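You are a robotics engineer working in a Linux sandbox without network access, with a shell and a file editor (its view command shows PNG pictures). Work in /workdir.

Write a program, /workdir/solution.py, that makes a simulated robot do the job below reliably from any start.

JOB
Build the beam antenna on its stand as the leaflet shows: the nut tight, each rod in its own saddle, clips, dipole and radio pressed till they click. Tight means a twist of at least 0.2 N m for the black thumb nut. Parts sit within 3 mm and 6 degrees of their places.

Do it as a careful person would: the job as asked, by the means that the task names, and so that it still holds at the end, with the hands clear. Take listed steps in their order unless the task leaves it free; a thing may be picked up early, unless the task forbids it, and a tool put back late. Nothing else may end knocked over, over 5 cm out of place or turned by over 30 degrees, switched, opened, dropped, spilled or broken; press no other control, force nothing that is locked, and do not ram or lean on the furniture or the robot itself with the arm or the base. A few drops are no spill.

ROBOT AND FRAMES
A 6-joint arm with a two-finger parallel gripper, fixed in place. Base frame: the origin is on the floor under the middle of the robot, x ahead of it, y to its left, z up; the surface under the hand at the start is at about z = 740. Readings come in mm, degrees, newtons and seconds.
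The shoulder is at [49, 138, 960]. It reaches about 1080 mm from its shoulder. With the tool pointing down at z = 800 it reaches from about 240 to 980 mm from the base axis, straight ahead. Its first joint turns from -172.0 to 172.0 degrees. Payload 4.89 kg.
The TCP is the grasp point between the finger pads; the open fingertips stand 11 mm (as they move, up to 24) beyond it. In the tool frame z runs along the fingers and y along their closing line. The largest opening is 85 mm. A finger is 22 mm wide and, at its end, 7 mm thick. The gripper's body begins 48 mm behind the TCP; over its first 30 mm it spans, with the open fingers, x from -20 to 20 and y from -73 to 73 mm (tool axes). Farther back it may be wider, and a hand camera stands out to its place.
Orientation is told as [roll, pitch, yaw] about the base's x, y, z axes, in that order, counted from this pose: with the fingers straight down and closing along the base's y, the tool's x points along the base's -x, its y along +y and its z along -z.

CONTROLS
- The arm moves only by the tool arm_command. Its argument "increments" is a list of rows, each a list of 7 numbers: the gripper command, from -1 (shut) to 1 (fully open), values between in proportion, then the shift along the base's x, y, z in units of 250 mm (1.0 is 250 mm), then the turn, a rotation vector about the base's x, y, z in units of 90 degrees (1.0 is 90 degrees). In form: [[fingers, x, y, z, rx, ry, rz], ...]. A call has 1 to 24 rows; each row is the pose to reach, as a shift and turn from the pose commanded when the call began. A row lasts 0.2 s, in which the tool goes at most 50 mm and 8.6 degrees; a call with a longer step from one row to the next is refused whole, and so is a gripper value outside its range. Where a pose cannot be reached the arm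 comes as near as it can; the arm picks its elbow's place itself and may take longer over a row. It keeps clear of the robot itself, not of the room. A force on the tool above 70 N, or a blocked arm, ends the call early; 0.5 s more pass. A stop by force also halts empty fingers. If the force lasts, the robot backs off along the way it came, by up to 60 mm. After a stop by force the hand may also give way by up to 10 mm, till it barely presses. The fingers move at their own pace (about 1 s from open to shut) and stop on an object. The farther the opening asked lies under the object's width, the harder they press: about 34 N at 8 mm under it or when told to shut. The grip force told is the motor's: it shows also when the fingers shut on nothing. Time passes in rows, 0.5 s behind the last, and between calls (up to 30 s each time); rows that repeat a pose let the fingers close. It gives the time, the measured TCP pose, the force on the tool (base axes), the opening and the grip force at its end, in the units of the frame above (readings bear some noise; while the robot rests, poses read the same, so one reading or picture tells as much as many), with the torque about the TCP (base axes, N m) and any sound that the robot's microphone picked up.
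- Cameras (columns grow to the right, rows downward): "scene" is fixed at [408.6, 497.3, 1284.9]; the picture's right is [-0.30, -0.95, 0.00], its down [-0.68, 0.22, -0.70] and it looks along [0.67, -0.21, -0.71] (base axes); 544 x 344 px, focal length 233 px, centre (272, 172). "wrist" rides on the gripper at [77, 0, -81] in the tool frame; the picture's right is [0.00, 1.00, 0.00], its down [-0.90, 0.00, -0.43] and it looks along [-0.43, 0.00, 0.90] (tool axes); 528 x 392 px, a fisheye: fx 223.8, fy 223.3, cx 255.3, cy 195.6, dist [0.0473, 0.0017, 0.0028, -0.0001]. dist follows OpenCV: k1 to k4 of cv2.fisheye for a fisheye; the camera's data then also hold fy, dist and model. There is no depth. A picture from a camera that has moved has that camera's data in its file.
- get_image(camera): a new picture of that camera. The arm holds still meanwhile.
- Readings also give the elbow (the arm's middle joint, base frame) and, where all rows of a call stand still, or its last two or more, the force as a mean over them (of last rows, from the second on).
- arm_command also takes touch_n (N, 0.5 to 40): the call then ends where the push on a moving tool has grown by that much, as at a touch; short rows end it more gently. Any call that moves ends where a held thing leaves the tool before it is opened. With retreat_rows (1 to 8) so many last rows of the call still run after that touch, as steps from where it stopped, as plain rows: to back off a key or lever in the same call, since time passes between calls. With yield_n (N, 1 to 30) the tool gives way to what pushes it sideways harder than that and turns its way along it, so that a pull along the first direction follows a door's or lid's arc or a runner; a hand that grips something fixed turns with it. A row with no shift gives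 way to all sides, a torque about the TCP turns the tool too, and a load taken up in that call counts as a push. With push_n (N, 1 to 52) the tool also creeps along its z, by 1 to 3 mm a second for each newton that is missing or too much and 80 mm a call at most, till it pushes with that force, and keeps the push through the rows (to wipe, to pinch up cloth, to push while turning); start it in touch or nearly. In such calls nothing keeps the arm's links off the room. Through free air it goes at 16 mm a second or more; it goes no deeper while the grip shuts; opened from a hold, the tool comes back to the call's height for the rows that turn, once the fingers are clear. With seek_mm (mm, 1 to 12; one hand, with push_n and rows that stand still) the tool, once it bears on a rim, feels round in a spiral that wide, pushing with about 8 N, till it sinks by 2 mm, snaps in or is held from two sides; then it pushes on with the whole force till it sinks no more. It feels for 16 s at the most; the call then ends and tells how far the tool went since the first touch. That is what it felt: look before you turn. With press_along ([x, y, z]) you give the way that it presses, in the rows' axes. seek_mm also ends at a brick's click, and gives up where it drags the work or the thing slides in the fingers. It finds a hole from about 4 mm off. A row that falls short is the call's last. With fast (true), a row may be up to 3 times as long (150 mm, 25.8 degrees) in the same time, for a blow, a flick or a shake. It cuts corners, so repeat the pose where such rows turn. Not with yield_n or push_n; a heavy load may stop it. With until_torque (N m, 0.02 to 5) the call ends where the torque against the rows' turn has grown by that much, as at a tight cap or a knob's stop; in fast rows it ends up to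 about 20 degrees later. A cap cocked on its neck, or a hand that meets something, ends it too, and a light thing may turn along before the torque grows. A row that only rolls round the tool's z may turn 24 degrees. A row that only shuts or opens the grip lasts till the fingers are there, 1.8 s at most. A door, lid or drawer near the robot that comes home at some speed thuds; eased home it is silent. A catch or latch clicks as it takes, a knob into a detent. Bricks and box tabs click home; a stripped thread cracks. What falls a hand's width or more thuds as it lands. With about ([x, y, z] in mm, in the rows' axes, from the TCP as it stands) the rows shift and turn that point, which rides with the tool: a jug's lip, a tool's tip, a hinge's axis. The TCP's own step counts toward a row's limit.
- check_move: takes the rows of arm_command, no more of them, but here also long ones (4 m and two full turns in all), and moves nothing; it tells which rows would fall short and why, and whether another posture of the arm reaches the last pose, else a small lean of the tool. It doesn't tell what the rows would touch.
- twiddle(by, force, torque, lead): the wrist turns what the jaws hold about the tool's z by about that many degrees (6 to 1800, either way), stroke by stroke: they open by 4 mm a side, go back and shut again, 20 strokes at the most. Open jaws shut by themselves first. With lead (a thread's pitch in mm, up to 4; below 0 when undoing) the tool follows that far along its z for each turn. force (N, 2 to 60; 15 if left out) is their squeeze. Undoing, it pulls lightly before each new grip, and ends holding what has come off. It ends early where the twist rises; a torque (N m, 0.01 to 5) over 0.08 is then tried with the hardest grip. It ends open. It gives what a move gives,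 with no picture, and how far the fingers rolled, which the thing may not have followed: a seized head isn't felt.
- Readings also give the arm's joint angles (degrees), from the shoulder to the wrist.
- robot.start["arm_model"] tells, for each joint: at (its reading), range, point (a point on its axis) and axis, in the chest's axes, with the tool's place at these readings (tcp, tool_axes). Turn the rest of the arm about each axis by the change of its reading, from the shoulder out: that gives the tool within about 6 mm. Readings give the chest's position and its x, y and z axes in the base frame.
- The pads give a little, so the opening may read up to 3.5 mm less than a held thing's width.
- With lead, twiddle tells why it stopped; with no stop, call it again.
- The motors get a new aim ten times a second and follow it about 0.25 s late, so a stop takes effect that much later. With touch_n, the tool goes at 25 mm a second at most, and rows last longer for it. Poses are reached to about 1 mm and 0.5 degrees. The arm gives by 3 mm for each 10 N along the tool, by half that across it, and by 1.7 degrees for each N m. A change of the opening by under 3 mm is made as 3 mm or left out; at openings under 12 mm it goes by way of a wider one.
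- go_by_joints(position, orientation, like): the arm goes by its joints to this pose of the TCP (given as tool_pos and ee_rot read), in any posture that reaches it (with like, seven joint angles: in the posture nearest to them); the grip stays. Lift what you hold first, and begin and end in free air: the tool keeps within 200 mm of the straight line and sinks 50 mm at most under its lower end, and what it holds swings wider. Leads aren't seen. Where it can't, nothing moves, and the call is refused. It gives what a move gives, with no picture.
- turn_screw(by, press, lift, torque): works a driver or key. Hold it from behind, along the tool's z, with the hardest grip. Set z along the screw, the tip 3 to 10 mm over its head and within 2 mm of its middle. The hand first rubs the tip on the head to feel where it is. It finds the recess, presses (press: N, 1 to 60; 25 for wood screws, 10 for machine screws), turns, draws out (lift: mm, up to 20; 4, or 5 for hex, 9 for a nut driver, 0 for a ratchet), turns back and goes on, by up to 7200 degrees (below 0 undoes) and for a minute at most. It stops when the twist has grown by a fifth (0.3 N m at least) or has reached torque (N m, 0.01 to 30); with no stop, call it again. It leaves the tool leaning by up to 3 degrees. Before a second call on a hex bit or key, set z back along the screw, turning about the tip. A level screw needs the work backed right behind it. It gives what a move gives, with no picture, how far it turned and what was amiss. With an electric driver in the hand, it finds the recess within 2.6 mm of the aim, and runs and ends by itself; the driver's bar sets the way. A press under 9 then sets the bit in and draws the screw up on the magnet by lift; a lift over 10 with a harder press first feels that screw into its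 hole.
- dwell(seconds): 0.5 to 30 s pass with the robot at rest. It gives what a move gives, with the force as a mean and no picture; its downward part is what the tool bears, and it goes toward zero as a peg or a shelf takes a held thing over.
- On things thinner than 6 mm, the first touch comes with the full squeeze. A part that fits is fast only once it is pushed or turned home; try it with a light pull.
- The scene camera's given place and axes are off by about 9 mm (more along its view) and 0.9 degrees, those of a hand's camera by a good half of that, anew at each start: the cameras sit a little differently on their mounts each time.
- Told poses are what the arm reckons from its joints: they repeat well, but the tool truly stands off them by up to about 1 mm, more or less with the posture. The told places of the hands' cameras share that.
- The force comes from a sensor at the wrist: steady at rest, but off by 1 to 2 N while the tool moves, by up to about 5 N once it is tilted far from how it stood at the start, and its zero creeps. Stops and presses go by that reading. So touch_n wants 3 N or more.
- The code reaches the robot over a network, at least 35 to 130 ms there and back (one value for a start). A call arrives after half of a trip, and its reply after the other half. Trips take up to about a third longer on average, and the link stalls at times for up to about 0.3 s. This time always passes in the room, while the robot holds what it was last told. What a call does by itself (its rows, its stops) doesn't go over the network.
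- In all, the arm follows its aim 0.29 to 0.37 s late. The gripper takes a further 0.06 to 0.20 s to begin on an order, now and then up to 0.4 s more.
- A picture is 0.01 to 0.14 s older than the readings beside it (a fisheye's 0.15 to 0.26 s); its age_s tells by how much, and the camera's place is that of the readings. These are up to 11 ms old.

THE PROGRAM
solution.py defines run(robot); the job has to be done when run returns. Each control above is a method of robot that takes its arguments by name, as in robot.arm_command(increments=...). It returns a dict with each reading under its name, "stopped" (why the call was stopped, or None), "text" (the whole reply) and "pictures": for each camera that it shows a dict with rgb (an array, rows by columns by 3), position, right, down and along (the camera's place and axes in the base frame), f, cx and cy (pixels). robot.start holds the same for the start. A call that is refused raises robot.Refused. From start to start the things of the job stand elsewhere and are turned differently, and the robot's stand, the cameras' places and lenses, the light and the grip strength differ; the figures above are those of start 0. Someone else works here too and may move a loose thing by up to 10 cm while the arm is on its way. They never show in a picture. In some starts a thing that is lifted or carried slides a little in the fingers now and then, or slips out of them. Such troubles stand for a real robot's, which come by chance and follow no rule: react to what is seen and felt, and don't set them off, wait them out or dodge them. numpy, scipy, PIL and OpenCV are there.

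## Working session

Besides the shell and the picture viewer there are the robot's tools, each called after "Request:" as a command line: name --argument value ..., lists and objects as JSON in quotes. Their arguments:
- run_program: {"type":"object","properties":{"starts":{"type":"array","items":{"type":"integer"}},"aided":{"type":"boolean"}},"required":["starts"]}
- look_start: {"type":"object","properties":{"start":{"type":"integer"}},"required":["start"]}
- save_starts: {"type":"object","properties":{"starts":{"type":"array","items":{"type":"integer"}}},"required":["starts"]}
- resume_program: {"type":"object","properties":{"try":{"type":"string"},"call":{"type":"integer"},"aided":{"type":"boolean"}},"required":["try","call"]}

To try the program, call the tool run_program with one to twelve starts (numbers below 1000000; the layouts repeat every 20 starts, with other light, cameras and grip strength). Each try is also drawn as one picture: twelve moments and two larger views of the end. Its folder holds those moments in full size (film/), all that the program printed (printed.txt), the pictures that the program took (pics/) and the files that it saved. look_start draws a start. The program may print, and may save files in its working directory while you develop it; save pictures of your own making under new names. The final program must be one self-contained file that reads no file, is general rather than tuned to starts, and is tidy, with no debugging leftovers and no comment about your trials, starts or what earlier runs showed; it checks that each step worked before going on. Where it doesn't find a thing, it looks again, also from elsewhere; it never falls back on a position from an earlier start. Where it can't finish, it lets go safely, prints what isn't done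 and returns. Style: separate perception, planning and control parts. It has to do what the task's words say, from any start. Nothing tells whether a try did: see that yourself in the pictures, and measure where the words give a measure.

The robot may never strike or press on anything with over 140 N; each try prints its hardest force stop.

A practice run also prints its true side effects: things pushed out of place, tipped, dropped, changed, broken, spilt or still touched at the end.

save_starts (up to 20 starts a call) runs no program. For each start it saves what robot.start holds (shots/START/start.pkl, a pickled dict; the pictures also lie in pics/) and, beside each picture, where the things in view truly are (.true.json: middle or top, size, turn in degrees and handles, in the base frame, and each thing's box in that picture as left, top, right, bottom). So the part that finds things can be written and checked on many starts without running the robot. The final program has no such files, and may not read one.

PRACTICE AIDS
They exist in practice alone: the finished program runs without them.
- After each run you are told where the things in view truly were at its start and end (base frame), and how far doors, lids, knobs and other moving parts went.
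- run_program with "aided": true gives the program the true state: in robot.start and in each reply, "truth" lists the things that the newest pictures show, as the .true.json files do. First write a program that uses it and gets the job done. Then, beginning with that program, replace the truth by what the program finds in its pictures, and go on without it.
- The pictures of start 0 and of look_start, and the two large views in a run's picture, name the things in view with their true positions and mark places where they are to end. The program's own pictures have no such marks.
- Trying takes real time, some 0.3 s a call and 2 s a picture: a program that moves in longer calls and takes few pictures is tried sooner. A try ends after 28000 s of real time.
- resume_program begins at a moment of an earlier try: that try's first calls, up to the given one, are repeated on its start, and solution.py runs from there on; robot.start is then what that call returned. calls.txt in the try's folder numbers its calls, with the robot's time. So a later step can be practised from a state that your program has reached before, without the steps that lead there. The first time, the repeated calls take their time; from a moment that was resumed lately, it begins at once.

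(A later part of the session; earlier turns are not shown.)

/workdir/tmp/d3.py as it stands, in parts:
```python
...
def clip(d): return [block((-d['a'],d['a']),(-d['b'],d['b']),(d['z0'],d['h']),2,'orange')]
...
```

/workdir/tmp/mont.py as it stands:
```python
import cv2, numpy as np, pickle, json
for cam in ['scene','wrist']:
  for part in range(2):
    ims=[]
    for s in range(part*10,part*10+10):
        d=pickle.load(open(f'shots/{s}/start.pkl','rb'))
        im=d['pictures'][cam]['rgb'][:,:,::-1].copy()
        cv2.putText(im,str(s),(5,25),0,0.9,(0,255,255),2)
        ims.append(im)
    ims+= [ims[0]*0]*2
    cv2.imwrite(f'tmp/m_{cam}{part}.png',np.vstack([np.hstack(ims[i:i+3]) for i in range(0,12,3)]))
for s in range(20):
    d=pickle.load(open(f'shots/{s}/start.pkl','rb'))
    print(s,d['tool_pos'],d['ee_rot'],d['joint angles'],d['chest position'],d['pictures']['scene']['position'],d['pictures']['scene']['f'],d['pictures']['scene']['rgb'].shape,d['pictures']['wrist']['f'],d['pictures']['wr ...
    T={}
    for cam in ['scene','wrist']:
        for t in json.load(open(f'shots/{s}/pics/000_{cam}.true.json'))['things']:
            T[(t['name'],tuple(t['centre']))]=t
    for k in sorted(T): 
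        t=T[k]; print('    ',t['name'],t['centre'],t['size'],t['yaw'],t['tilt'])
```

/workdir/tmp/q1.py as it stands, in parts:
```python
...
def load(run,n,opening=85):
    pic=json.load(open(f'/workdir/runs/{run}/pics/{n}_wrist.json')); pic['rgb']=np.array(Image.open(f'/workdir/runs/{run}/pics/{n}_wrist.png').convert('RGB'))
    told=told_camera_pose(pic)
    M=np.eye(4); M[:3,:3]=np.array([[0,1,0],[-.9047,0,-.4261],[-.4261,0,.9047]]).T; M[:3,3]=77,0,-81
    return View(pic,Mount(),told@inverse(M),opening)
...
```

View /workdir/runs/039_start309/film.png

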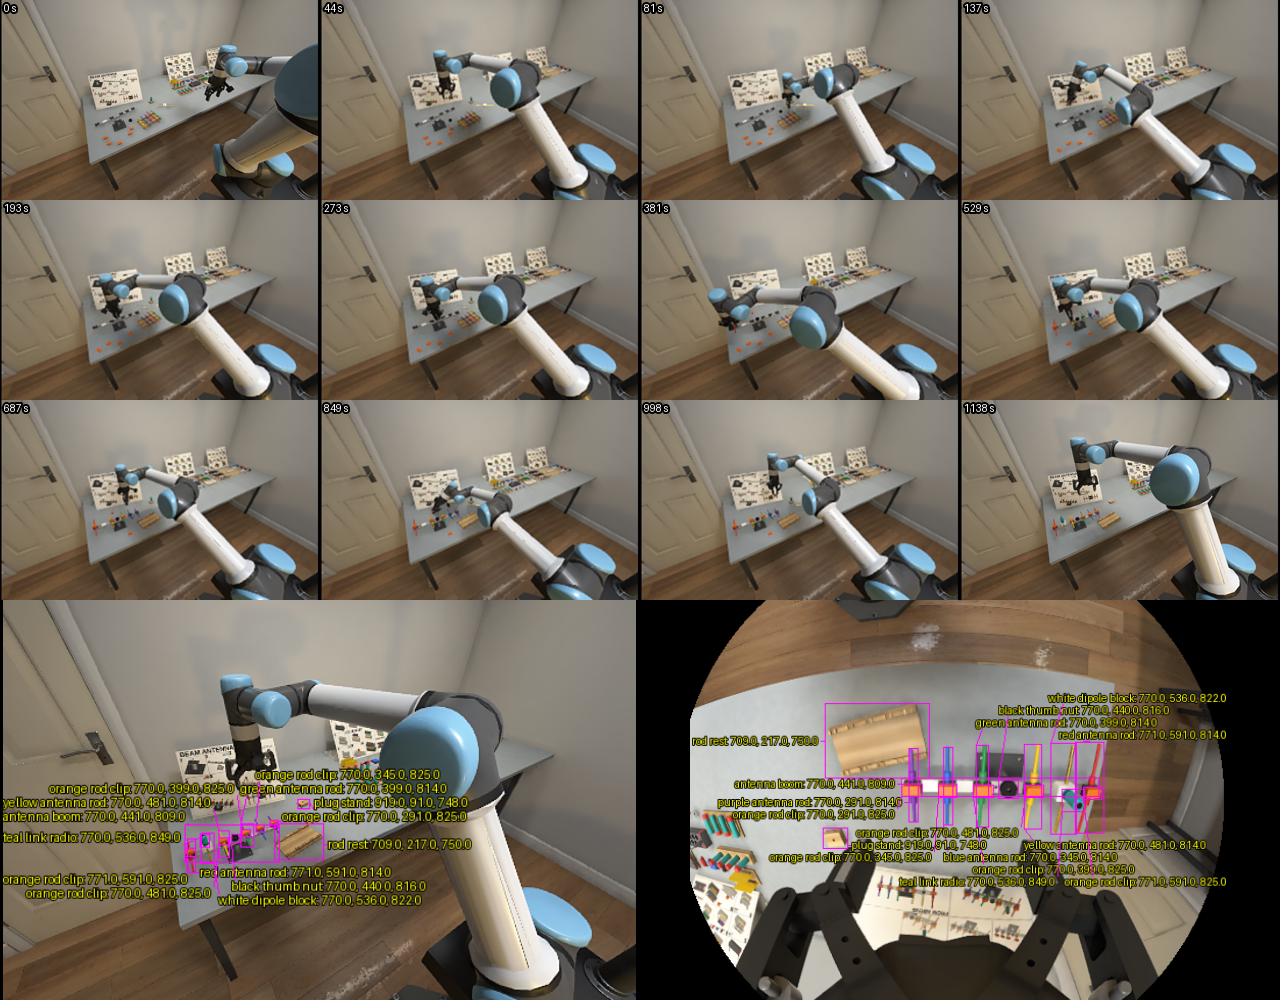

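```bash
cd /workdir && cat mont.py; cat > tmp/cams.py <<'E'
import sys,json,glob,numpy as np
for f in sorted(glob.glob(sys.argv[1]+'/pics/*_wrist.json')):
    n=int(f.split('/')[-1][:3])
    if int(sys.argv[2])<=n<=int(sys.argv[3]):
        d=json.load(open(f)); c=np.array(d['position']); R=np.array([d['right'],d['down'],d['along']]).T
        T=np.array([[0,1,0],[-.9026,0,-.4305],[-.4305,0,.9026]]).T
        Rt=R@T.T; tcp=c-Rt@[77,0,-81]
        print(n,np.round(tcp).astype(int),'slant %d'%np.degrees(np.arccos(-Rt[2,2].clip(-1,1))),end=' | ')
E
python3 tmp/cams.py runs/039_start309 0 999
```

```text
import sys,cv2,numpy as np
# usage: mont.py dir cols scale x0,y0,x1,y1 names...
D,cols,sc,box=sys.argv[1],int(sys.argv[2]),float(sys.argv[3]),[int(x) for x in sys.argv[4].split(',')]
ims=[]
for n in sys.argv[5:]:
    im=cv2.imread(f'{D}/{n}' if n.endswith('png') or n.endswith('jpg') else f'{D}/{n}.png')[box[1]:box[3],box[0]:box[2]]
    im=cv2.resize(im,None,fx=sc,fy=sc,interpolation=cv2.INTER_CUBIC if sc>=1 else cv2.INTER_AREA)
    cv2.putText(im,n[-24:],(3,14),0,.5,(0,255,255),1); ims.append(im)
while len(ims)%cols: ims.append(ims[0]*0)
cv2.imwrite('/workdir/tmp/a.png',np.vstack([np.hstack(ims[i:i+cols]) for i in range(0,len(ims),cols)]))
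0 [ 439 -107 1018] slant 0 | 2 [ 570    1 1051] slant 0 | 5 [ 569  400 1051] slant 0 | 7 [ 780  330 1051] slant 0 | 10 [ 780    0 1052] slant 0 | 12 [854 403 951] slant 0 | 15 [769 405 861] slant 0 | 17 [805 440 861] slant 0 | 20 [769 475 862] slant 0 | 22 [689 476 951] slant 0 | 25 [805 330 971] slant 0 | 29 [779 349 819] slant 0 | 36 [838 236 790] slant 0 | 45 [672 282 831] slant 0 | 51 [840 152 787] slant 0 | 60 [696 369 820] slant 0 | 67 [630 605 791] slant 0 | 76 [696 504 859] slant 0 | 78 [659 564 860] slant 0 | 90 [946 434 787] slant 44 | 100 [878 416 819] slant 14 | 107 [769 435 860] slant 15 | 113 [771 423 873] slant 14 | 117 [837 237 819] slant 0 | 123 [770 441 860] slant 0 | 130 [770 441 893] slant 0 | 205 [770 440 890] slant 0 | 208 [675 173 831] slant 14 | 215 [740 591 863] slant 15 | 220 [729 591 886] slant 14 | 223 [866 192 817] slant 0 | 229 [793 481 860] slant 0 | 234 [794 481 885] slant 0 | 237 [701 142 831] slant 0 | 243 [746 399 861] slant 0 | 248 [747 399 887] slant 0 | 251 [725 257 831] slant 0 | 256 [792 345 860] slant 0 | 262 [793 345 886] slant 0 | 265 [732 222 831] slant 0 | 270 [792 291 861] slant 0 | 276 [793 291 887] slant 0 | 279 [612 595 821] slant 14 | 285 [770 585 868] slant 15 | 294 [771 572 897] slant 14 | 297 [616 480 820] slant 0 | 302 [769 480 867] slant 0 | 311 [770 481 898] slant 0 | 314 [648 544 821] slant 0 | 319 [769 400 866] slant 0 | 327 [769 400 897] slant 0 | 330 [887 324 860] slant 0 | 333 [896 344 860] slant 0 | 343 [946 434 787] slant 44 | 350 [886 325 859] slant 0 | 353 [896 345 860] slant 0 | 363 [947 434 787] slant 44 | 370 [886 325 859] slant 0 | 374 [896 345 859] slant 0 | 383 [946 434 788] slant 45 | 391 [886 325 859] slant 0 | 394 [897 345 860] slant 0 | 403 [946 435 787] slant 44 | 411 [887 325 859] slant 0 | 414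 [896 344 860] slant 0 | 423 [947 434 787] slant 44 | 431 [887 324 860] slant 0 | 434 [896 344 859] slant 0 | 443 [947 435 787] slant 45 | 451 [886 326 860] slant 0 | 454 [896 345 859] slant 0 | 463 [947 434 788] slant 44 | 471 [887 325 860] slant 0 | 474 [896 344 859] slant 0 | 483 [946 434 788] slant 44 | 492 [720 536 941] slant 0 | 494 [719 346 941] slant 0 | 496 [ 841  329 1051] slant 0 | 498 [ 776  451 1051] slant 0 | 500 [ 827  359 1051] slant 0 | 502 [886 338 862] slant 0 | 505 [895 355 862] slant 0 | 508 [886 324 860] slant 0 | 511 [896 344 860] slant 0 | 521 [953 325 788] slant 45 | 528 [909 258 859] slant 0 | 530 [841 419 859] slant 0 | 541 [893 204 787] slant 44 | 549 [901 221 820] slant 0 | 555 [769 345 867] slant 0 | 562 [769 344 898] slant 0 | 565 [656 394 819] slant 0 | 571 [769 291 865] slant 0 | 579 [769 291 897] slant 0 | 582 [801  14 819] slant 0 | 588 [770 536 859] slant 0 | 596 [770 536 891] slant 0 | 599 [919  92 850] slant 0 | 605 [769 536 896] slant 0 | 612 [770 536 924] slant 0 | 615 [720 536 941] slant 0 | 617 [719 346 942] slant 0 | 
```

```bash
cd /workdir && python3 mont.py runs/039_start309/pics 3 0.8 0,0,528,392 076_wrist 090_wrist 330_wrist 343_wrist 498_wrist 549_wrist; cat tmp/plan_test.py; cat hooks.py | head -120
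```

```text
exec(open('/workdir/dev.py').read())
import time
LAY=pickle.load(open('tmp/lay.pkl','rb'))
def scene_of(s):
    L=LAY[s]; sc=Scene(); x,y=L['stand'][:2,3]; sc.stand=upright(round((x-20)/50)*50+20,round((y-40)/50)*50+40,740,-90)
    T=list(L['things'])
    for p in sc.parts:
        t=[t for t in T if t['name']==NAMES[p.kind.name]][0]; T.remove(t)
        p.pose=upright(*t['centre'][:2],740,t['yaw'])@shift(z=p.kind.heights[0])
    sc._note_fixtures(); ov=[]
    for k in (0,1):
        a,r=pickle.load(open(f'runs/00{5 if s<10 else 6}_start{s}/sv{k}.pkl','rb')); ov.append(View(r['pictures']['wrist'],Mount(),tp(a),85))
    sc.bench=Bench(sc.stand[:2,3]); sc.bench.add(ov,sc.things())
    return sc
RE=Reach(pickle.load(open('shots/0/start.pkl','rb')))
def tl(w): return '' if H(w.goal@w.grip)[4]<1 else 't%.0f'%H(w.goal@w.grip)[4]
if __name__=='__main__':
  for s in map(int,sys.argv[1:]):
    t0=time.time(); sc=scene_of(s); out=[]; pl=Planner(RE,sc)
    for p in pl.shut_in():
        w=pl.parking(p)
        out.append(f'P:{p.kind.name[:4]}{tl(w)}>{distance(p.pose,w.goal):.0f}' if w else 'NOSPOT'); p.pose=w.goal if w else p.pose
    for p in sc.parts:
        w=pl.mounting(p,0) or pl.mounting(p,15)
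        out.append(p.kind.name[:2]+('!!' if not w else tl(w)+('*' if w.pinch.cost else '')+('' if w.back==50 else 'B')))
        if p.kind in (CLIP,DIPOLE,RADIO) and pl.pushing(p,JOINTS[p.kind].snap_top) is None: out.append('NOPUSH')
        p.pose=sc.goal(p); p.mounted=True
    print(s,*out,'%.0fs'%(time.time()-t0),flush=True)

# ---- dev hooks ----
import pickle as _pk, time as _tm, sys as _sys, base64 as _b64, zlib as _zl, traceback as _tb
np.set_printoptions(suppress=True,linewidth=200,precision=2)
_LOG=open('log.txt','w')
_N=[0,0]; _T0=_tm.process_time()
def log(*a): print(f'[{_N[0]} v{_N[1]} {_tm.process_time()-_T0:.0f}s]',*a,file=_LOG,flush=True)
def P(pose): return None if pose is None else np.r_[pose[:3,3],yaw_of(pose),angle_between(pose[:3,2],UP)].round(2)
def H(pose): return np.r_[pose[:3,3],heading(pose),angle_between(pose[:3,2],-UP)].round(2)
class _Spy:
    def __init__(s,r): s.r=r; s.start=r.start; s.Refused=r.Refused
    def __getattr__(s,n):
        def f(**k):
            r=getattr(s.r,n)(**k); _N[0]+=1
            if n=='get_image': s.img=r; return r
            k2={a:b for a,b in k.items() if a not in('increments','press_along')}
            extra=[l for l in r['text'].split('\n') if not l.startswith(('time','tool_pos','ee_rot','contact_f','torque','width','gripper_f','joint','elbow','chest','mean force'))]
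            if 'tool_pos' in r: log('   ',n[:7],len(k.get('increments',[])),k2 or '',H(tool_pose(r)),'F',np.array(r['contact_force']),'T',np.array(r['torque']),'w',r['width'],'t',r['time'],*extra)
            else: log(n,r['text'])
            return r
        return f
def _wrap(cls,name,before=None,after=None):
    old=getattr(cls,name) if cls else globals()[name]
    def f(*a,**k):
        x=before(*a,**k) if before else None
        r=old(*a,**k)
        if after: after(r,x,*a,**k)
        return r
    setattr(cls,name,f) if cls else globals().__setitem__(name,f)
_ai=Arm.__init__
Arm.__init__=lambda s,robot,mount: _ai(s,_Spy(robot),mount)
def _looked(v,x,s):
    _N[1]+=1; v.n=_N[1]
    _pk.dump(dict(pic=s.robot.img['pictures']['wrist'],tool=v.tool,opening=s.opening,error=s.mount.error.copy(),truth=s.robot.img.get('truth')),open(f'v{_N[1]:03d}.pkl','wb'))
_wrap(Arm,'look',after=_looked)
_LAST=[None]
_wrap(None,'refine_pose',after=lambda r,*a,**k:_LAST.__setitem__(0,r))
def _sh(): return '%.2f/%d'%(_LAST[0].share,_LAST[0].count)
_wrap(None,'fit_held',after=lambda r,x,v,kind,held,o:log('held',untwist(inverse(held)@r.pose),'%.2f/%d'%(r.share,r.count)))
_wrap(Scene,'refit',lambda s,v,p:p.pose,lambda r,x,s,v,p:log('refit',r,P(p.pose),'was',P(x),_sh()))
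_wrap(Scene,'seated',after=lambda r,x,s,v,p:log('seated',p.kind.name,r,untwist(inverse(p.pose)@_LAST[0].pose),_sh()))
_wrap(Scene,'refit_boom',after=lambda r,x,s,v:log('boom now',P(s.boom.pose),_sh()))
_wrap(Scene,'sighted_goal',after=lambda r,x,s,v,p,g,h:log('sighted',(r-g)[:3,3],round(wrap(yaw_of(r)-yaw_of(g)),2),_sh()))
_wrap(Hand,'gap',after=lambda r,x,s,g:log('gap %.2f'%r))
_wrap(Surveyor,'survey',lambda s:(log('SURVEY'),s.scene.missing())[1],lambda r,x,s:[log('found',p.kind.name,P(p.pose)) for p in x])
_wrap(Surveyor,'_calibrate',after=lambda r,x,s,o:log('calib',s.arm.mount.error,P(s.scene.stand)))
_si=Setback.__init__
def _sinit(s,m): _si(s,m); log('SETBACK',m)
Setback.__init__=_sinit
def save_state(b):
    sc=b.scene
    d=dict(error=b.arm.mount.error,told=b.arm.mount._told[:12],stand=sc.stand,parts=[(p.pose,p.mounted,p.fast) for p in sc.parts],fix={k:v[1] for k,v in sc.fixtures.items() if isinstance(k,str)},extra=[(next(i for i,(kk,_) in enumerate(SEATS) if kk.solids is v[0]),v[1]) for k,v in sc.fixtures.items() if not isinstance(k,str)],seats=[next(i for i,(_,st) in enumerate(SEATS) if st is p.seat) for p in sc.parts],
           fingers=b.arm.asked_opening,lost=[p.lost_at for p in sc.parts],aim=b.arm.aim,bench=None if sc.bench is None else (sc.bench.corner,sc.bench.bare.astype(np.uint8)+2*sc.bench.used.astype(np.uint8)))
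    open(f'state_{_N[0]}.txt','w').write(_b64.b64encode(_zl.compress(_pk.dumps(d))).decode())
def load_state(b,txt,n=0):
    d=_pk.loads(_zl.decompress(_b64.b64decode(txt))); sc=b.scene; _N[0]=n
    b.arm.mount.error=d['error']; b.arm.mount._told=d['told']; sc.stand=d['stand']
    if 'seats' in d: sc.parts=[sc.parts[i] for i in d['seats']]
    for p,(q,m,*f) in zip(sc.parts,d['parts']): p.pose,p.mounted,p.fast=q,m,(f or [m])[0]; p.tumbled=q is None
    for p,l in zip(sc.parts,d['lost'] if len(d['lost'])>1 else d['lost']*20): p.lost_at=l
    sc.fixtures={k:({'rest':ROD_REST,'holder':HOLDER}[k],v) for k,v in d['fix'].items()}
    for n,(i,q) in enumerate(d.get('extra',[])): sc.fixtures[n]=(SEATS[i][0].solids,q)
    b.arm.asked_opening=d['fingers']; b.arm.aim=d['aim']
    if d.get('bench'):
        o,room=d['bench']; sc.bench=Bench(o+700); sc.bench.bare=room%2>0; sc.bench.used=room>1; sc.bench.add([],sc.things())
for _n in ('_mount','_park','_tighten','_push_home'):
    _wrap(Builder,_n,lambda b,p,*a,_n=_n:(log(_n[1:].upper(),p.kind.name,P(p.pose)),save_state(b)))
_wrap(Hand,'pick',lambda s,p,w,refuge=None:log('way',w.pinch.point,w.pinch.closing,'open',w.opening,'back',w.back,H(w.source@w.grip),'>',H(w.goal@w.grip)))
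_ARM=[None]
_wrap(Arm,'look',after=lambda r,x,s:_ARM.__setitem__(0,s))
_NAMES={'boom':'antenna boom','nut':'black thumb nut','clip':'orange rod clip','dipole':'white dipole block','radio':'teal link radio',**{c+' rod':c+' antenna rod' for c in RODS}}
def truth_of(kind,point=None):
    ts=[t for t in (_ARM[0].robot.img.get('truth') or []) if t['name'].startswith(_NAMES[kind.name]) or _NAMES[kind.name] in t['name']]
    if point is not None: ts=sorted(ts,key=lambda t:np.linalg.norm(np.array(t['centre'])-point))[:1]
    return [(t['centre'],t['yaw'],t['tilt']) for t in ts]
def _idd(r,x,s,vs,k,pt):
    f=_FT[0]
    log('IDENT',k.name,r is not None,[v.n for v in vs][:1],pt.round(),None if f.pose is None else (apply(f.pose,core_of(k)[0][:3,3]),f.pose[:3,2]),'%.2f/%d'%(f.share,f.count),'TRUTH',truth_of(k,pt))
_FT=[None]
_wrap(None,'fit_tumbled',after=lambda r,*a:_FT.__setitem__(0,r))
_wrap(Scene,'identify',after=_idd)
_wrap(Scene,'landed',after=lambda r,x,s,vs,p:log('IDENT' if r else 'not',p.kind.name,'ON SEAT',[v.n for v in vs],untwist(inverse(s.goal(p))@_LAST[0].pose),_sh(),'TRUTH',truth_of(p.kind,s.goal(p)[:3,3])))
_B=[None]
_wrap(Builder,'build',lambda b:_B.__setitem__(0,b))
_wrap(Surveyor,'hunt',lambda s,p:(log('HUNT',p.kind.name,p.lost_at),save_state(_B[0]) if _B[0] else 0))
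_wrap(Hand,'drag',lambda s,p,w:log('DRAG',p.kind.name,P(p.pose),H(w.start),(w.end-w.start)[:2,3],'w %.0f'%w.width,'slide' if w.landing is w.end else 'above'))
```

View /workdir/tmp/a.png

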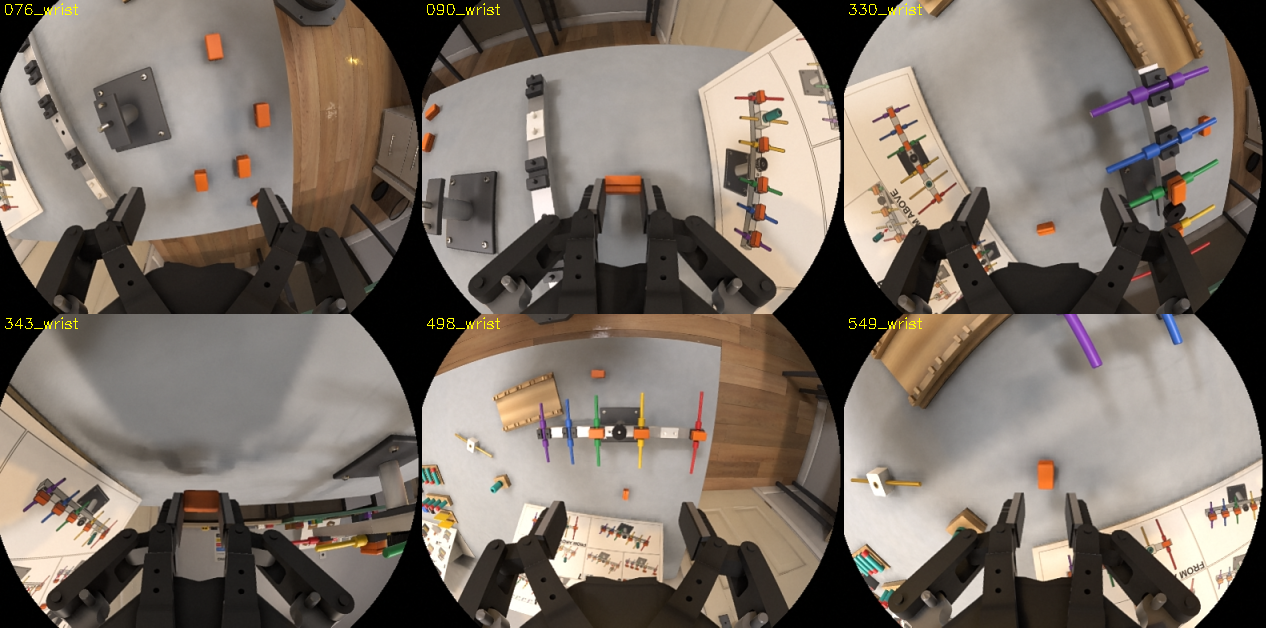

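```bash
cd /workdir && python3 tmp/cams.py runs/039_start307 0 999; echo; echo; python3 tmp/cams.py runs/039_start300 0 999; echo; echo;  python3 tmp/cams.py runs/039_start308 140 300
```

```text
0 [ 554   76 1031] slant 0 | 2 [ 571   -1 1051] slant 0 | 5 [ 571  400 1051] slant 0 | 7 [ 780  329 1051] slant 0 | 10 [ 781    0 1051] slant 0 | 12 [752 303 952] slant 0 | 15 [671 306 861] slant 0 | 18 [706 341 861] slant 0 | 20 [671 375 862] slant 0 | 23 [591 376 952] slant 0 | 25 [706 230 971] slant 0 | 29 [593 317 820] slant 0 | 36 [547 280 790] slant 0 | 45 [580 367 821] slant 0 | 52 [530 233 790] slant 0 | 61 [601 427 821] slant 0 | 67 [530 505 791] slant 0 | 76 [595 476 820] slant 0 | 82 [787 520 790] slant 0 | 91 [667 233 820] slant 0 | 97 [546 121 789] slant 0 | 107 [868 369 818] slant 0 | 113 [671 340 859] slant 0 | 124 [748 155 820] slant 0 | 129 [671 341 860] slant 0 | 137 [671 341 894] slant 0 | 210 [670 341 890] slant 0 | 214 [676  -9 831] slant 0 | 219 [648 491 860] slant 0 | 225 [649 491 887] slant 0 | 228 [754  79 831] slant 0 | 233 [694 381 860] slant 0 | 239 [696 381 886] slant 0 | 242 [710 -57 831] slant 0 | 247 [693 299 861] slant 0 | 253 [694 299 886] slant 0 | 256 [698  60 832] slant 0 | 261 [646 245 861] slant 0 | 267 [647 245 887] slant 0 | 270 [732  11 831] slant 0 | 275 [693 190 861] slant 0 | 280 [694 190 887] slant 0 | 284 [547 281 821] slant 0 | 290 [671 491 868] slant 0 | 301 [671 490 898] slant 0 | 305 [530 232 820] slant 0 | 311 [671 381 868] slant 0 | 320 [671 381 899] slant 0 | 323 [531 505 821] slant 0 | 328 [670 299 867] slant 0 | 338 [671 299 899] slant 0 | 341 [786 521 819] slant 0 | 346 [670 245 866] slant 0 | 357 [670 244 897] slant 0 | 360 [543 438 820] slant 0 | 365 [669 190 867] slant 0 | 375 [670 191 898] slant 0 | 378 [547 121 819]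 slant 0 | 383 [671 436 860] slant 0 | 392 [672 436 892] slant 0 | 396 [833   1 849] slant 0 | 401 [670 436 895] slant 0 | 408 [671 435 925] slant 0 | 411 [621 436 941] slant 0 | 413 [620 246 941] slant 0 | 

0 [ 370  324 1078] slant 0 | 2 [ 570    0 1051] slant 0 | 5 [ 570  400 1052] slant 0 | 7 [ 780  330 1051] slant 0 | 10 [ 780    0 1051] slant 0 | 12 [753 351 952] slant 0 | 15 [674 351 861] slant 0 | 17 [705 390 862] slant 0 | 20 [670 425 861] slant 0 | 22 [589 425 952] slant 0 | 25 [704 279 971] slant 0 | 28 [ 440  220 1051] slant 0 | 33 [636 565 821] slant 0 | 39 [529 394 790] slant 0 | 48 [676 293 820] slant 0 | 55 [769 122 790] slant 0 | 65 [811 306 818] slant 0 | 72 [670 390 859] slant 0 | 78 [670 390 873] slant 0 | 82 [590 401 820] slant 0 | 88 [669 391 860] slant 0 | 96 [669 391 893] slant 0 | 172 [670 390 890] slant 0 | 176 [652  87 832] slant 0 | 182 [694 540 862] slant 0 | 187 [695 540 887] slant 0 | 191 [586 173 832] slant 0 | 198 [620 485 941] slant 0 | 200 [620 295 941] slant 0 | 203 [ 586   84 1052] slant 0 | 205 [ 586  263 1052] slant 0 | 207 [ 696  174 1051] slant 0 | 209 [535 123 876] slant 0 | 211 [532 191 876] slant 0 | 213 [601 195 876] slant 0 | 218 [604 127 877] slant 0 | 221 [549 145 833] slant 0 | 227 [646 430 862] slant 0 | 232 [647 431 888] slant 0 | 235 [674  59 832] slant 0 | 241 [693 348 861] slant 0 | 246 [693 348 887] slant 0 | 249 [571 115 832] slant 0 | 255 [646 294 861] slant 0 | 260 [646 294 887] slant 0 | 263 [593  87 832] slant 0 | 269 [646 240 862] slant 0 | 274 [647 240 887] slant 0 | 277 [512 277 819] slant 0 | 286 [621 485 941] slant 0 | 288 [620 295 941] slant 0 | 290 [663 508 893] slant 0 | 292 [639 547 893] slant 0 | 294 [678 572 893] slant 0 | 299 [703 533 893] slant 0 | 301 [691 457 866] slant 0 | 303 [655 521 865] slant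 0 | 305 [719 555 865] slant 0 | 310 [754 492 866] slant 0 | 314 [694 540 888] slant 0 | 321 [899  25 789] slant 0 | 338 [ 764  421 1051] slant 0 | 340 [ 702  553 1052] slant 0 | 342 [ 776  453 1051] slant 0 | 344 [729 460 866] slant 0 | 346 [699 517 866] slant 0 | 348 [756 547 866] slant 0 | 352 [786 489 866] slant 0 | 356 [745 504 818] slant 0 | 362 [556 344 787] slant 0 | 369 [897  25 817] slant 0 | 376 [693 540 862] slant 0 | 381 [694 540 886] slant 0 | 384 [535 295 865] slant 0 | 386 [507 364 866] slant 0 | 396 [568 216 787] slant 44 | 404 [562 234 821] slant 0 | 409 [670 541 867] slant 0 | 417 [670 541 868] slant 0 | 425 [670 541 868] slant 0 | 433 [563 236 791] slant 0 | 440 [563 235 821] slant 0 | 446 [620 485 941] slant 0 | 448 [620 295 941] slant 0 | 450 [ 563  146 1052] slant 0 | 452 [ 563  325 1052] slant 0 | 454 [ 673  235 1051] slant 0 | 456 [533 195 866] slant 0 | 458 [521 260 866] slant 0 | 460 [587 273 866] slant 0 | 464 [599 208 865] slant 0 | 467 [532 190 865] slant 0 | 469 [518 262 865] slant 0 | 478 [513 212 788] slant 44 | 486 [529 202 821] slant 0 | 494 [620 485 941] slant 0 | 496 [619 295 941] slant 0 | 498 [ 529  112 1051] slant 0 | 500 [ 529  292 1051] slant 0 | 502 [ 640  202 1052] slant 0 | 504 [532 211 866] slant 0 | 506 [517 277 866] slant 0 | 508 [581 291 866] slant 0 | 512 [596 227 866] slant 0 | 514 [532 209 866] slant 0 | 516 [515 280 865] slant 0 | 526 [509 233 785] slant 60 | 533 [485 170 863] slant 0 | 535 [474 241 863] slant 0 | 542 [621 485 941] slant 0 | 545 [619 295 941] slant 0 | 547 [ 514  128 1051] slant 0 | 549 [ 513  308 1051] slant 0 | 551 [ 623  218 1051] slant 0 | 553 [487 173 863] slant 0 | 555 [477 238 863] slant 0 | 557 [541 248 863] slant 0 | 561 [552 184 863] slant 0 | 563 [486 169 862] slant 0 | 565 [474 240 863] slant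 0 | 576 [551 252 784] slant 59 | 584 [562 234 821] slant 0 | 589 [670 540 867] slant 0 | 596 [671 541 898] slant 0 | 599 [568 477 821] slant 0 | 605 [670 430 867] slant 0 | 614 [671 431 898] slant 0 | 617 [549 535 819] slant 0 | 622 [670 348 865] slant 0 | 629 [670 348 896] slant 0 | 632 [530 395 821] slant 0 | 637 [669 294 867] slant 0 | 647 [669 295 898] slant 0 | 650 [510 464 819] slant 0 | 655 [668 240 867] slant 0 | 662 [668 240 897] slant 0 | 665 [770 122 820] slant 0 | 670 [670 485 860] slant 0 | 679 [671 485 891] slant 0 | 682 [923 115 850] slant 0 | 687 [671 485 895] slant 0 | 694 [670 486 924] slant 0 | 697 [620 485 941] slant 0 | 699 [619 295 941] slant 0 | 

213 [620 440 889] slant 0 | 217 [662 205 832] slant 0 | 224 [ 663  115 1051] slant 0 | 226 [ 663  295 1051] slant 0 | 228 [ 773  205 1051] slant 0 | 231 [609 167 880] slant 0 | 233 [600 240 880] slant 0 | 235 [673 249 880] slant 0 | 239 [682 176 880] slant 0 | 244 [618 211 832] slant 0 | 249 [597 589 861] slant 0 | 255 [597 590 887] slant 0 | 258 [484 339 817] slant 0 | 263 [644 480 861] slant 0 | 269 [644 480 885] slant 0 | 272 [611 176 832] slant 0 | 277 [597 398 861] slant 0 | 282 [598 398 887] slant 0 | 286 [543 137 818] slant 0 | 291 [644 343 861] slant 0 | 296 [645 344 886] slant 0 | 299 [668 241 832] slant 0 | 
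```

```bash
cd /workdir && python3 mont.py runs/039_start300/pics 5 0.8 110,90,420,340 290_wrist 292_wrist 344_wrist 346_wrist 348_wrist 352_wrist 356_wrist 362_wrist 384_wrist 386_wrist 396_wrist 404_wrist 409_wrist 433_wrist 440_wrist 456_wrist 458_wrist 460_wrist 464_wrist 478_wrist 486_wrist 504_wrist 506_wrist 508_wrist 512_wrist 
```

```text
(no output)
```

View /workdir/tmp/a.png

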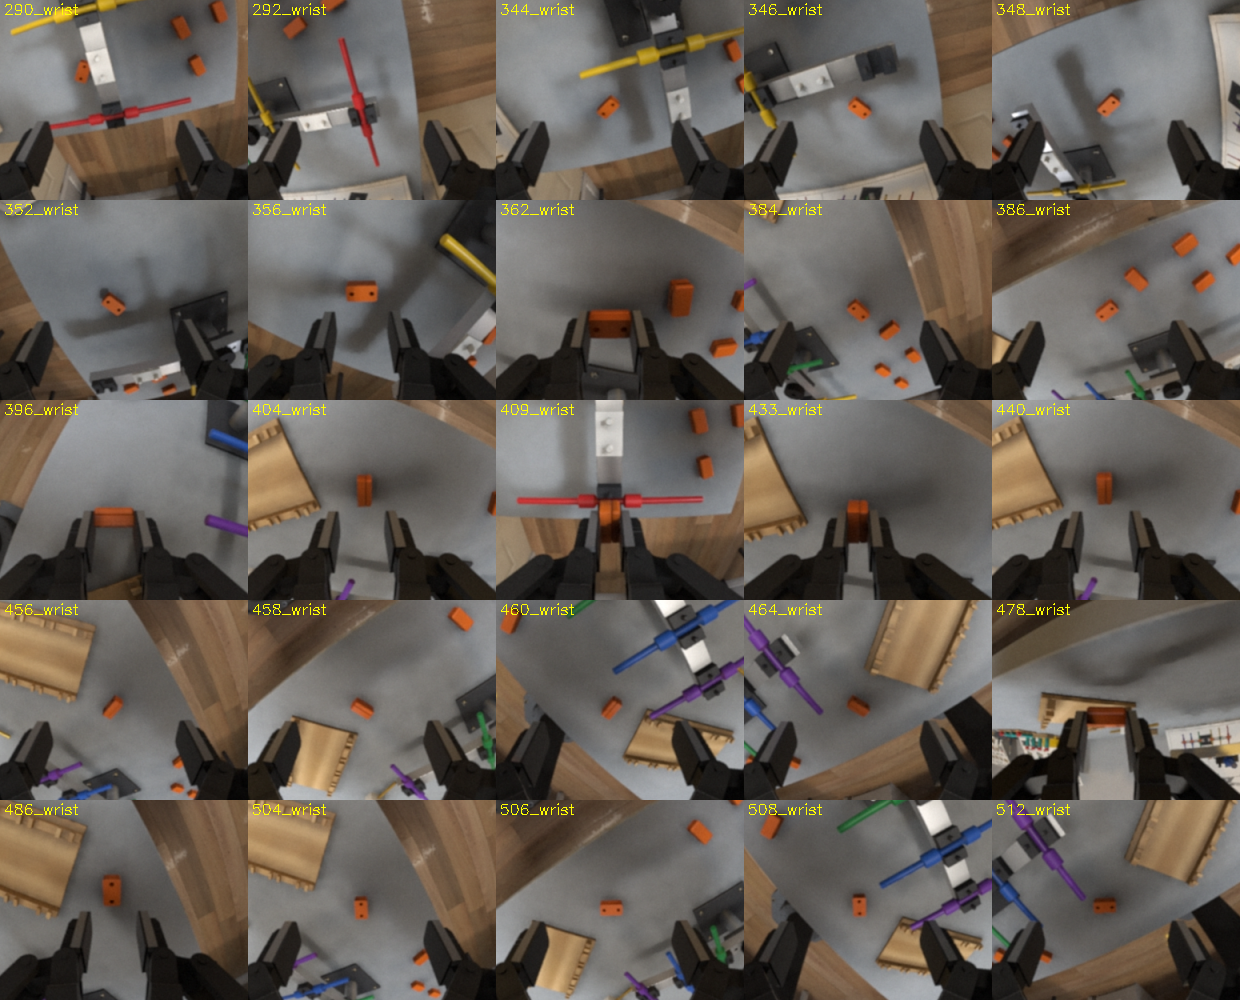

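```bash
cd /workdir && cat dev.py; cat runs/039_start300/pics/344_wrist.json; ls tmp/*.py | tr '\n' ' '; grep -l "fit_tumbled" tmp/*.py | tr '\n' ' '
```

```text
import pickle,sys,glob,os
for f in sorted(glob.glob('/workdir/src/[0-9]*.py')): exec(compile(open(f).read(),f,'exec'))
R0=np.diag([-1.,1,-1])
def tp(r):
    T=shift(*r['tool_pos']); T[:3,:3]=Rotation.from_euler('xyz',r['ee_rot'],degrees=True).as_matrix()@R0; return T
def overlay(view,items,scale=3,box=None,gam=.6,edges=True):
    im=(255*np.clip(view.rgb/255,0,1)**gam).astype(np.uint8)[:,:,::-1]
    outs=[Outline(view,s,p,2) for s,p in items]; outs=[o for o in outs if o.count]
    if box is None:
        px=np.vstack([o.pixels for o in outs]) if outs else np.array([[100,100],[400,300]]); lo=np.maximum(px.min(0)-10,0).astype(int); hi=(px.max(0)+10).astype(int); box=(*lo,*hi)
    im=cv2.resize(im[box[1]:box[3],box[0]:box[2]],None,fx=scale,fy=scale,interpolation=cv2.INTER_CUBIC)
    for o in outs:
        f,s=o.edges(1.5)
        for p,ff,ss in zip(o.pixels,f,s):
            q=((p-box[:2]+.5)*scale-.5)
            cv2.circle(im,(int(round(q[0])),int(round(q[1]))),1,(0,255,0) if ss>.5 and abs(ff)<.9 else (0,0,255),-1)
    return im
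def tile(ims,width=1700,name='/workdir/tmp/a.png'):
    rows=[];row=[];w=0
    for im in ims:
        if row and w+im.shape[1]>width: rows.append(row);row=[];w=0
        row.append(im);w+=im.shape[1]+3
    rows.append(row); out=np.zeros((sum(max(i.shape[0] for i in r)+3 for r in rows),max(sum(i.shape[1]+3 for i in r) for r in rows),3),np.uint8); y=0
    for r in rows:
        x=0
        for im in r: out[y:y+im.shape[0],x:x+im.shape[1]]=im; x+=im.shape[1]+3
        y+=max(i.shape[0] for i in r)+3
    cv2.imwrite(name,out)
def fitdims(views,build,dims,free,pose,freedom,mount=False,iters=8):
    dims=dict(dims)
    for it in range(iters):
        reach=3 if it<3 else 1.5
        A=[];F=[];S=[]
        sol=build(dims)
        for v in views:
            o=Outline(v,sol,pose,reach)
            if not o.count: continue
            f,s=o.edges(reach)
            own=np.argmin([np.abs(x.gap(o.points))+(0 if x.look else 9)+(o.looks!=x.look)*5 for x in sol],0)
            cols=[];base=o.points.copy()
            for k in free:
                d2=dict(dims);d2[k]+=.05;s2=build(d2);P=base.copy()
                for i,(a,b) in enumerate(zip(sol,s2)):
                    m=own==i
                    if m.any(): P[m]=apply(b.pose,apply(inverse(a.pose),base[m])*(b.half+1e-9)/(a.half+1e-9))
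                o.points=P; cols.append(o.across(pose)/.05); o.points=base
            A.append(np.c_[o.slopes(pose),o.mount_slopes(pose),np.ones(o.count),np.array(cols).T.reshape(o.count,-1)]);F.append(f);S.append(s)
        A=np.vstack(A);F=np.hstack(F);S=np.hstack(S)
        pr=1/np.r_[np.maximum(freedom,1e-3),[10 if mount else 1e-3]*6,.3,[2]*len(free)]**2; st=np.zeros(A.shape[1])
        for _ in range(5):
            w=edge_weights(F-A@st,S,reach/2)/.5**2; H=(A.T*w)@A+np.diag(pr); st=np.linalg.solve(H,(A.T*w)@F)
        pose=pose@twist(st[:6]); views[0].mount.error=views[0].mount.error+st[6:12]
        for k,x in zip(free,st[13:]): dims[k]+=x
    sd=np.sqrt(np.diag(np.linalg.inv(H))); r=(F-A@st)[S>.5]
    print('pose',untwist(pose).round(2),'mount',views[0].mount.error.round(2),sd[6:12].round(2) if mount else '','bias %.2f'%st[12],'mad %.2f'%np.median(abs(r)),len(r),len(F))
    print('  ',' '.join(f'{k}={dims[k]:.2f}({s:.2f})' for k,s in zip(free,sd[13:])))
    return dims,pose
NAMES={'boom':'antenna boom','nut':'black thumb nut','clip':'orange rod clip','dipole':'white dipole block','radio':'teal link radio','leaflet':'leaflet','stand':'x',**{c+' rod':c+' antenna rod' for c in RODS}}
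np.set_printoptions(suppress=True,linewidth=200,precision=2)
def LV(run,n,mount=None):
    d=pickle.load(open(glob.glob(f'/workdir/runs/{run}*/v{n:03d}.pkl')[0],'rb'))
    m=Mount(); m.error=d['error']; v=View(d['pic'],m,d['tool'],d['opening']); v.truth=d['truth']
    if mount is not None: v.mount=mount
    return v
def P(pose): return np.r_[pose[:3,3],yaw_of(pose),angle_between(pose[:3,2],UP)].round(2)
def H(pose): return np.r_[pose[:3,3],heading(pose),angle_between(pose[:3,2],-UP)].round(2)
def show(run,ns,box=(150,130,370,330),scale=2.5,gam=.7):
    ims=[]
    for n in ns:
        v=LV(run,n); im=(255*np.clip(v.rgb/255,0,1)**gam).astype(np.uint8)[box[1]:box[3],box[0]:box[2],::-1]
        im=cv2.resize(im,None,fx=scale,fy=scale,interpolation=cv2.INTER_CUBIC); cv2.putText(im,str(n),(3,18),0,.7,(0,255,255),2); ims.append(im)
    tile(ims)
def state(run,n=None):
    import base64,zlib
    fs=sorted(glob.glob(f'/workdir/runs/{run}*/state_*.txt'),key=lambda f:int(f.split('_')[-1][:-4])); fs=[f for f in fs if n is None or int(f.split('_')[-1][:-4])<=n]
    d=pickle.loads(zlib.decompress(base64.b64decode(open(fs[-1]).read()))); sc=Scene(); sc.stand=d['stand']
    if 'seats' in d: sc.parts=[sc.parts[i] for i in d['seats']]
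    for p,l in zip(sc.parts,d.get('lost',[]) if len(d.get('lost',[]))!=1 else d['lost']*20): p.lost_at=l
    for p,(q,m,*f) in zip(sc.parts,d['parts']): p.pose,p.mounted,p.fast=q,m,(f or [m])[0]
    sc.fixtures={k:({'rest':ROD_REST,'holder':HOLDER}[k],v) for k,v in d['fix'].items()}
    for n,(i,q) in enumerate(d.get('extra',[])): sc.fixtures[n]=(SEATS[i][0].solids,q)
    o,room=d['bench']; sc.bench=Bench(o+700); sc.bench.bare=room%2>0; sc.bench.used=room>1; sc.bench.add([],sc.things()); return sc
{"position": [705.7, 386.7, 947.3], "right": [-0.9531, 0.3028, 0.0006], "down": [0.2742, 0.8622, 0.426], "along": [0.1284, 0.4062, -0.9048], "f": 223.8, "cx": 255.3, "cy": 195.6, "fy": 223.3, "dist": [0.0473, 0.0017, 0.0028, -0.0001], "model": "fisheye", "age_s": 0.226}tmp/_state.py tmp/bare.py tmp/cams.py tmp/d1.py tmp/d2.py tmp/d3.py tmp/d4.py tmp/d5.py tmp/d6.py tmp/drop.py tmp/e1.py tmp/e2.py tmp/e3.py tmp/ed.py tmp/final_028.py tmp/final_035.py tmp/final_039.py tmp/hand_rake.py tmp/lay.py tmp/leaf.py tmp/mont.py tmp/none.py tmp/nutcheck.py tmp/p1.py tmp/p10.py tmp/p11.py tmp/p12.py tmp/p13.py tmp/p2.py tmp/p3.py tmp/p4.py tmp/p5.py tmp/p6.py tmp/p7.py tmp/p8.py tmp/p9.py tmp/plan_test.py tmp/planner_rake.py tmp/plot.py tmp/prof.py tmp/q0.py tmp/q1.py tmp/q10.py tmp/q11.py tmp/q12.py tmp/q13.py tmp/q14.py tmp/q2.py tmp/q3.py tmp/q4.py tmp/q5.py tmp/q6.py tmp/q7.py tmp/q8.py tmp/q9.py tmp/r1.py tmp/s.py tmp/st.py tmp/t1.py tmp/t10.py tmp/t2.py tmp/t3.py tmp/t4.py tmp/t5.py tmp/t6.py tmp/t7.py tmp/t8.py tmp/t9.py tmp/t_d.py tmp/t_e.py tmp/t_h2.py tmp/t_h3.py tmp/t_h4.py tmp/t_h5.py tmp/t_h6.py tmp/t_held.py tmp/t_s.py tmp/tilt.py tmp/vA.py tmp/vB.py tmp/vD.py tmp/vE.py tmp/x1.py tmp/x2.py tmp/x3.py tmp/x4.py tmp/x5.py tmp/y1.py tmp/y2.py tmp/final_028.py tmp/final_035.py tmp/final_039.py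 tmp/p1.py tmp/p10.py tmp/p11.py tmp/p2.py tmp/p4.py tmp/t4.py 
```

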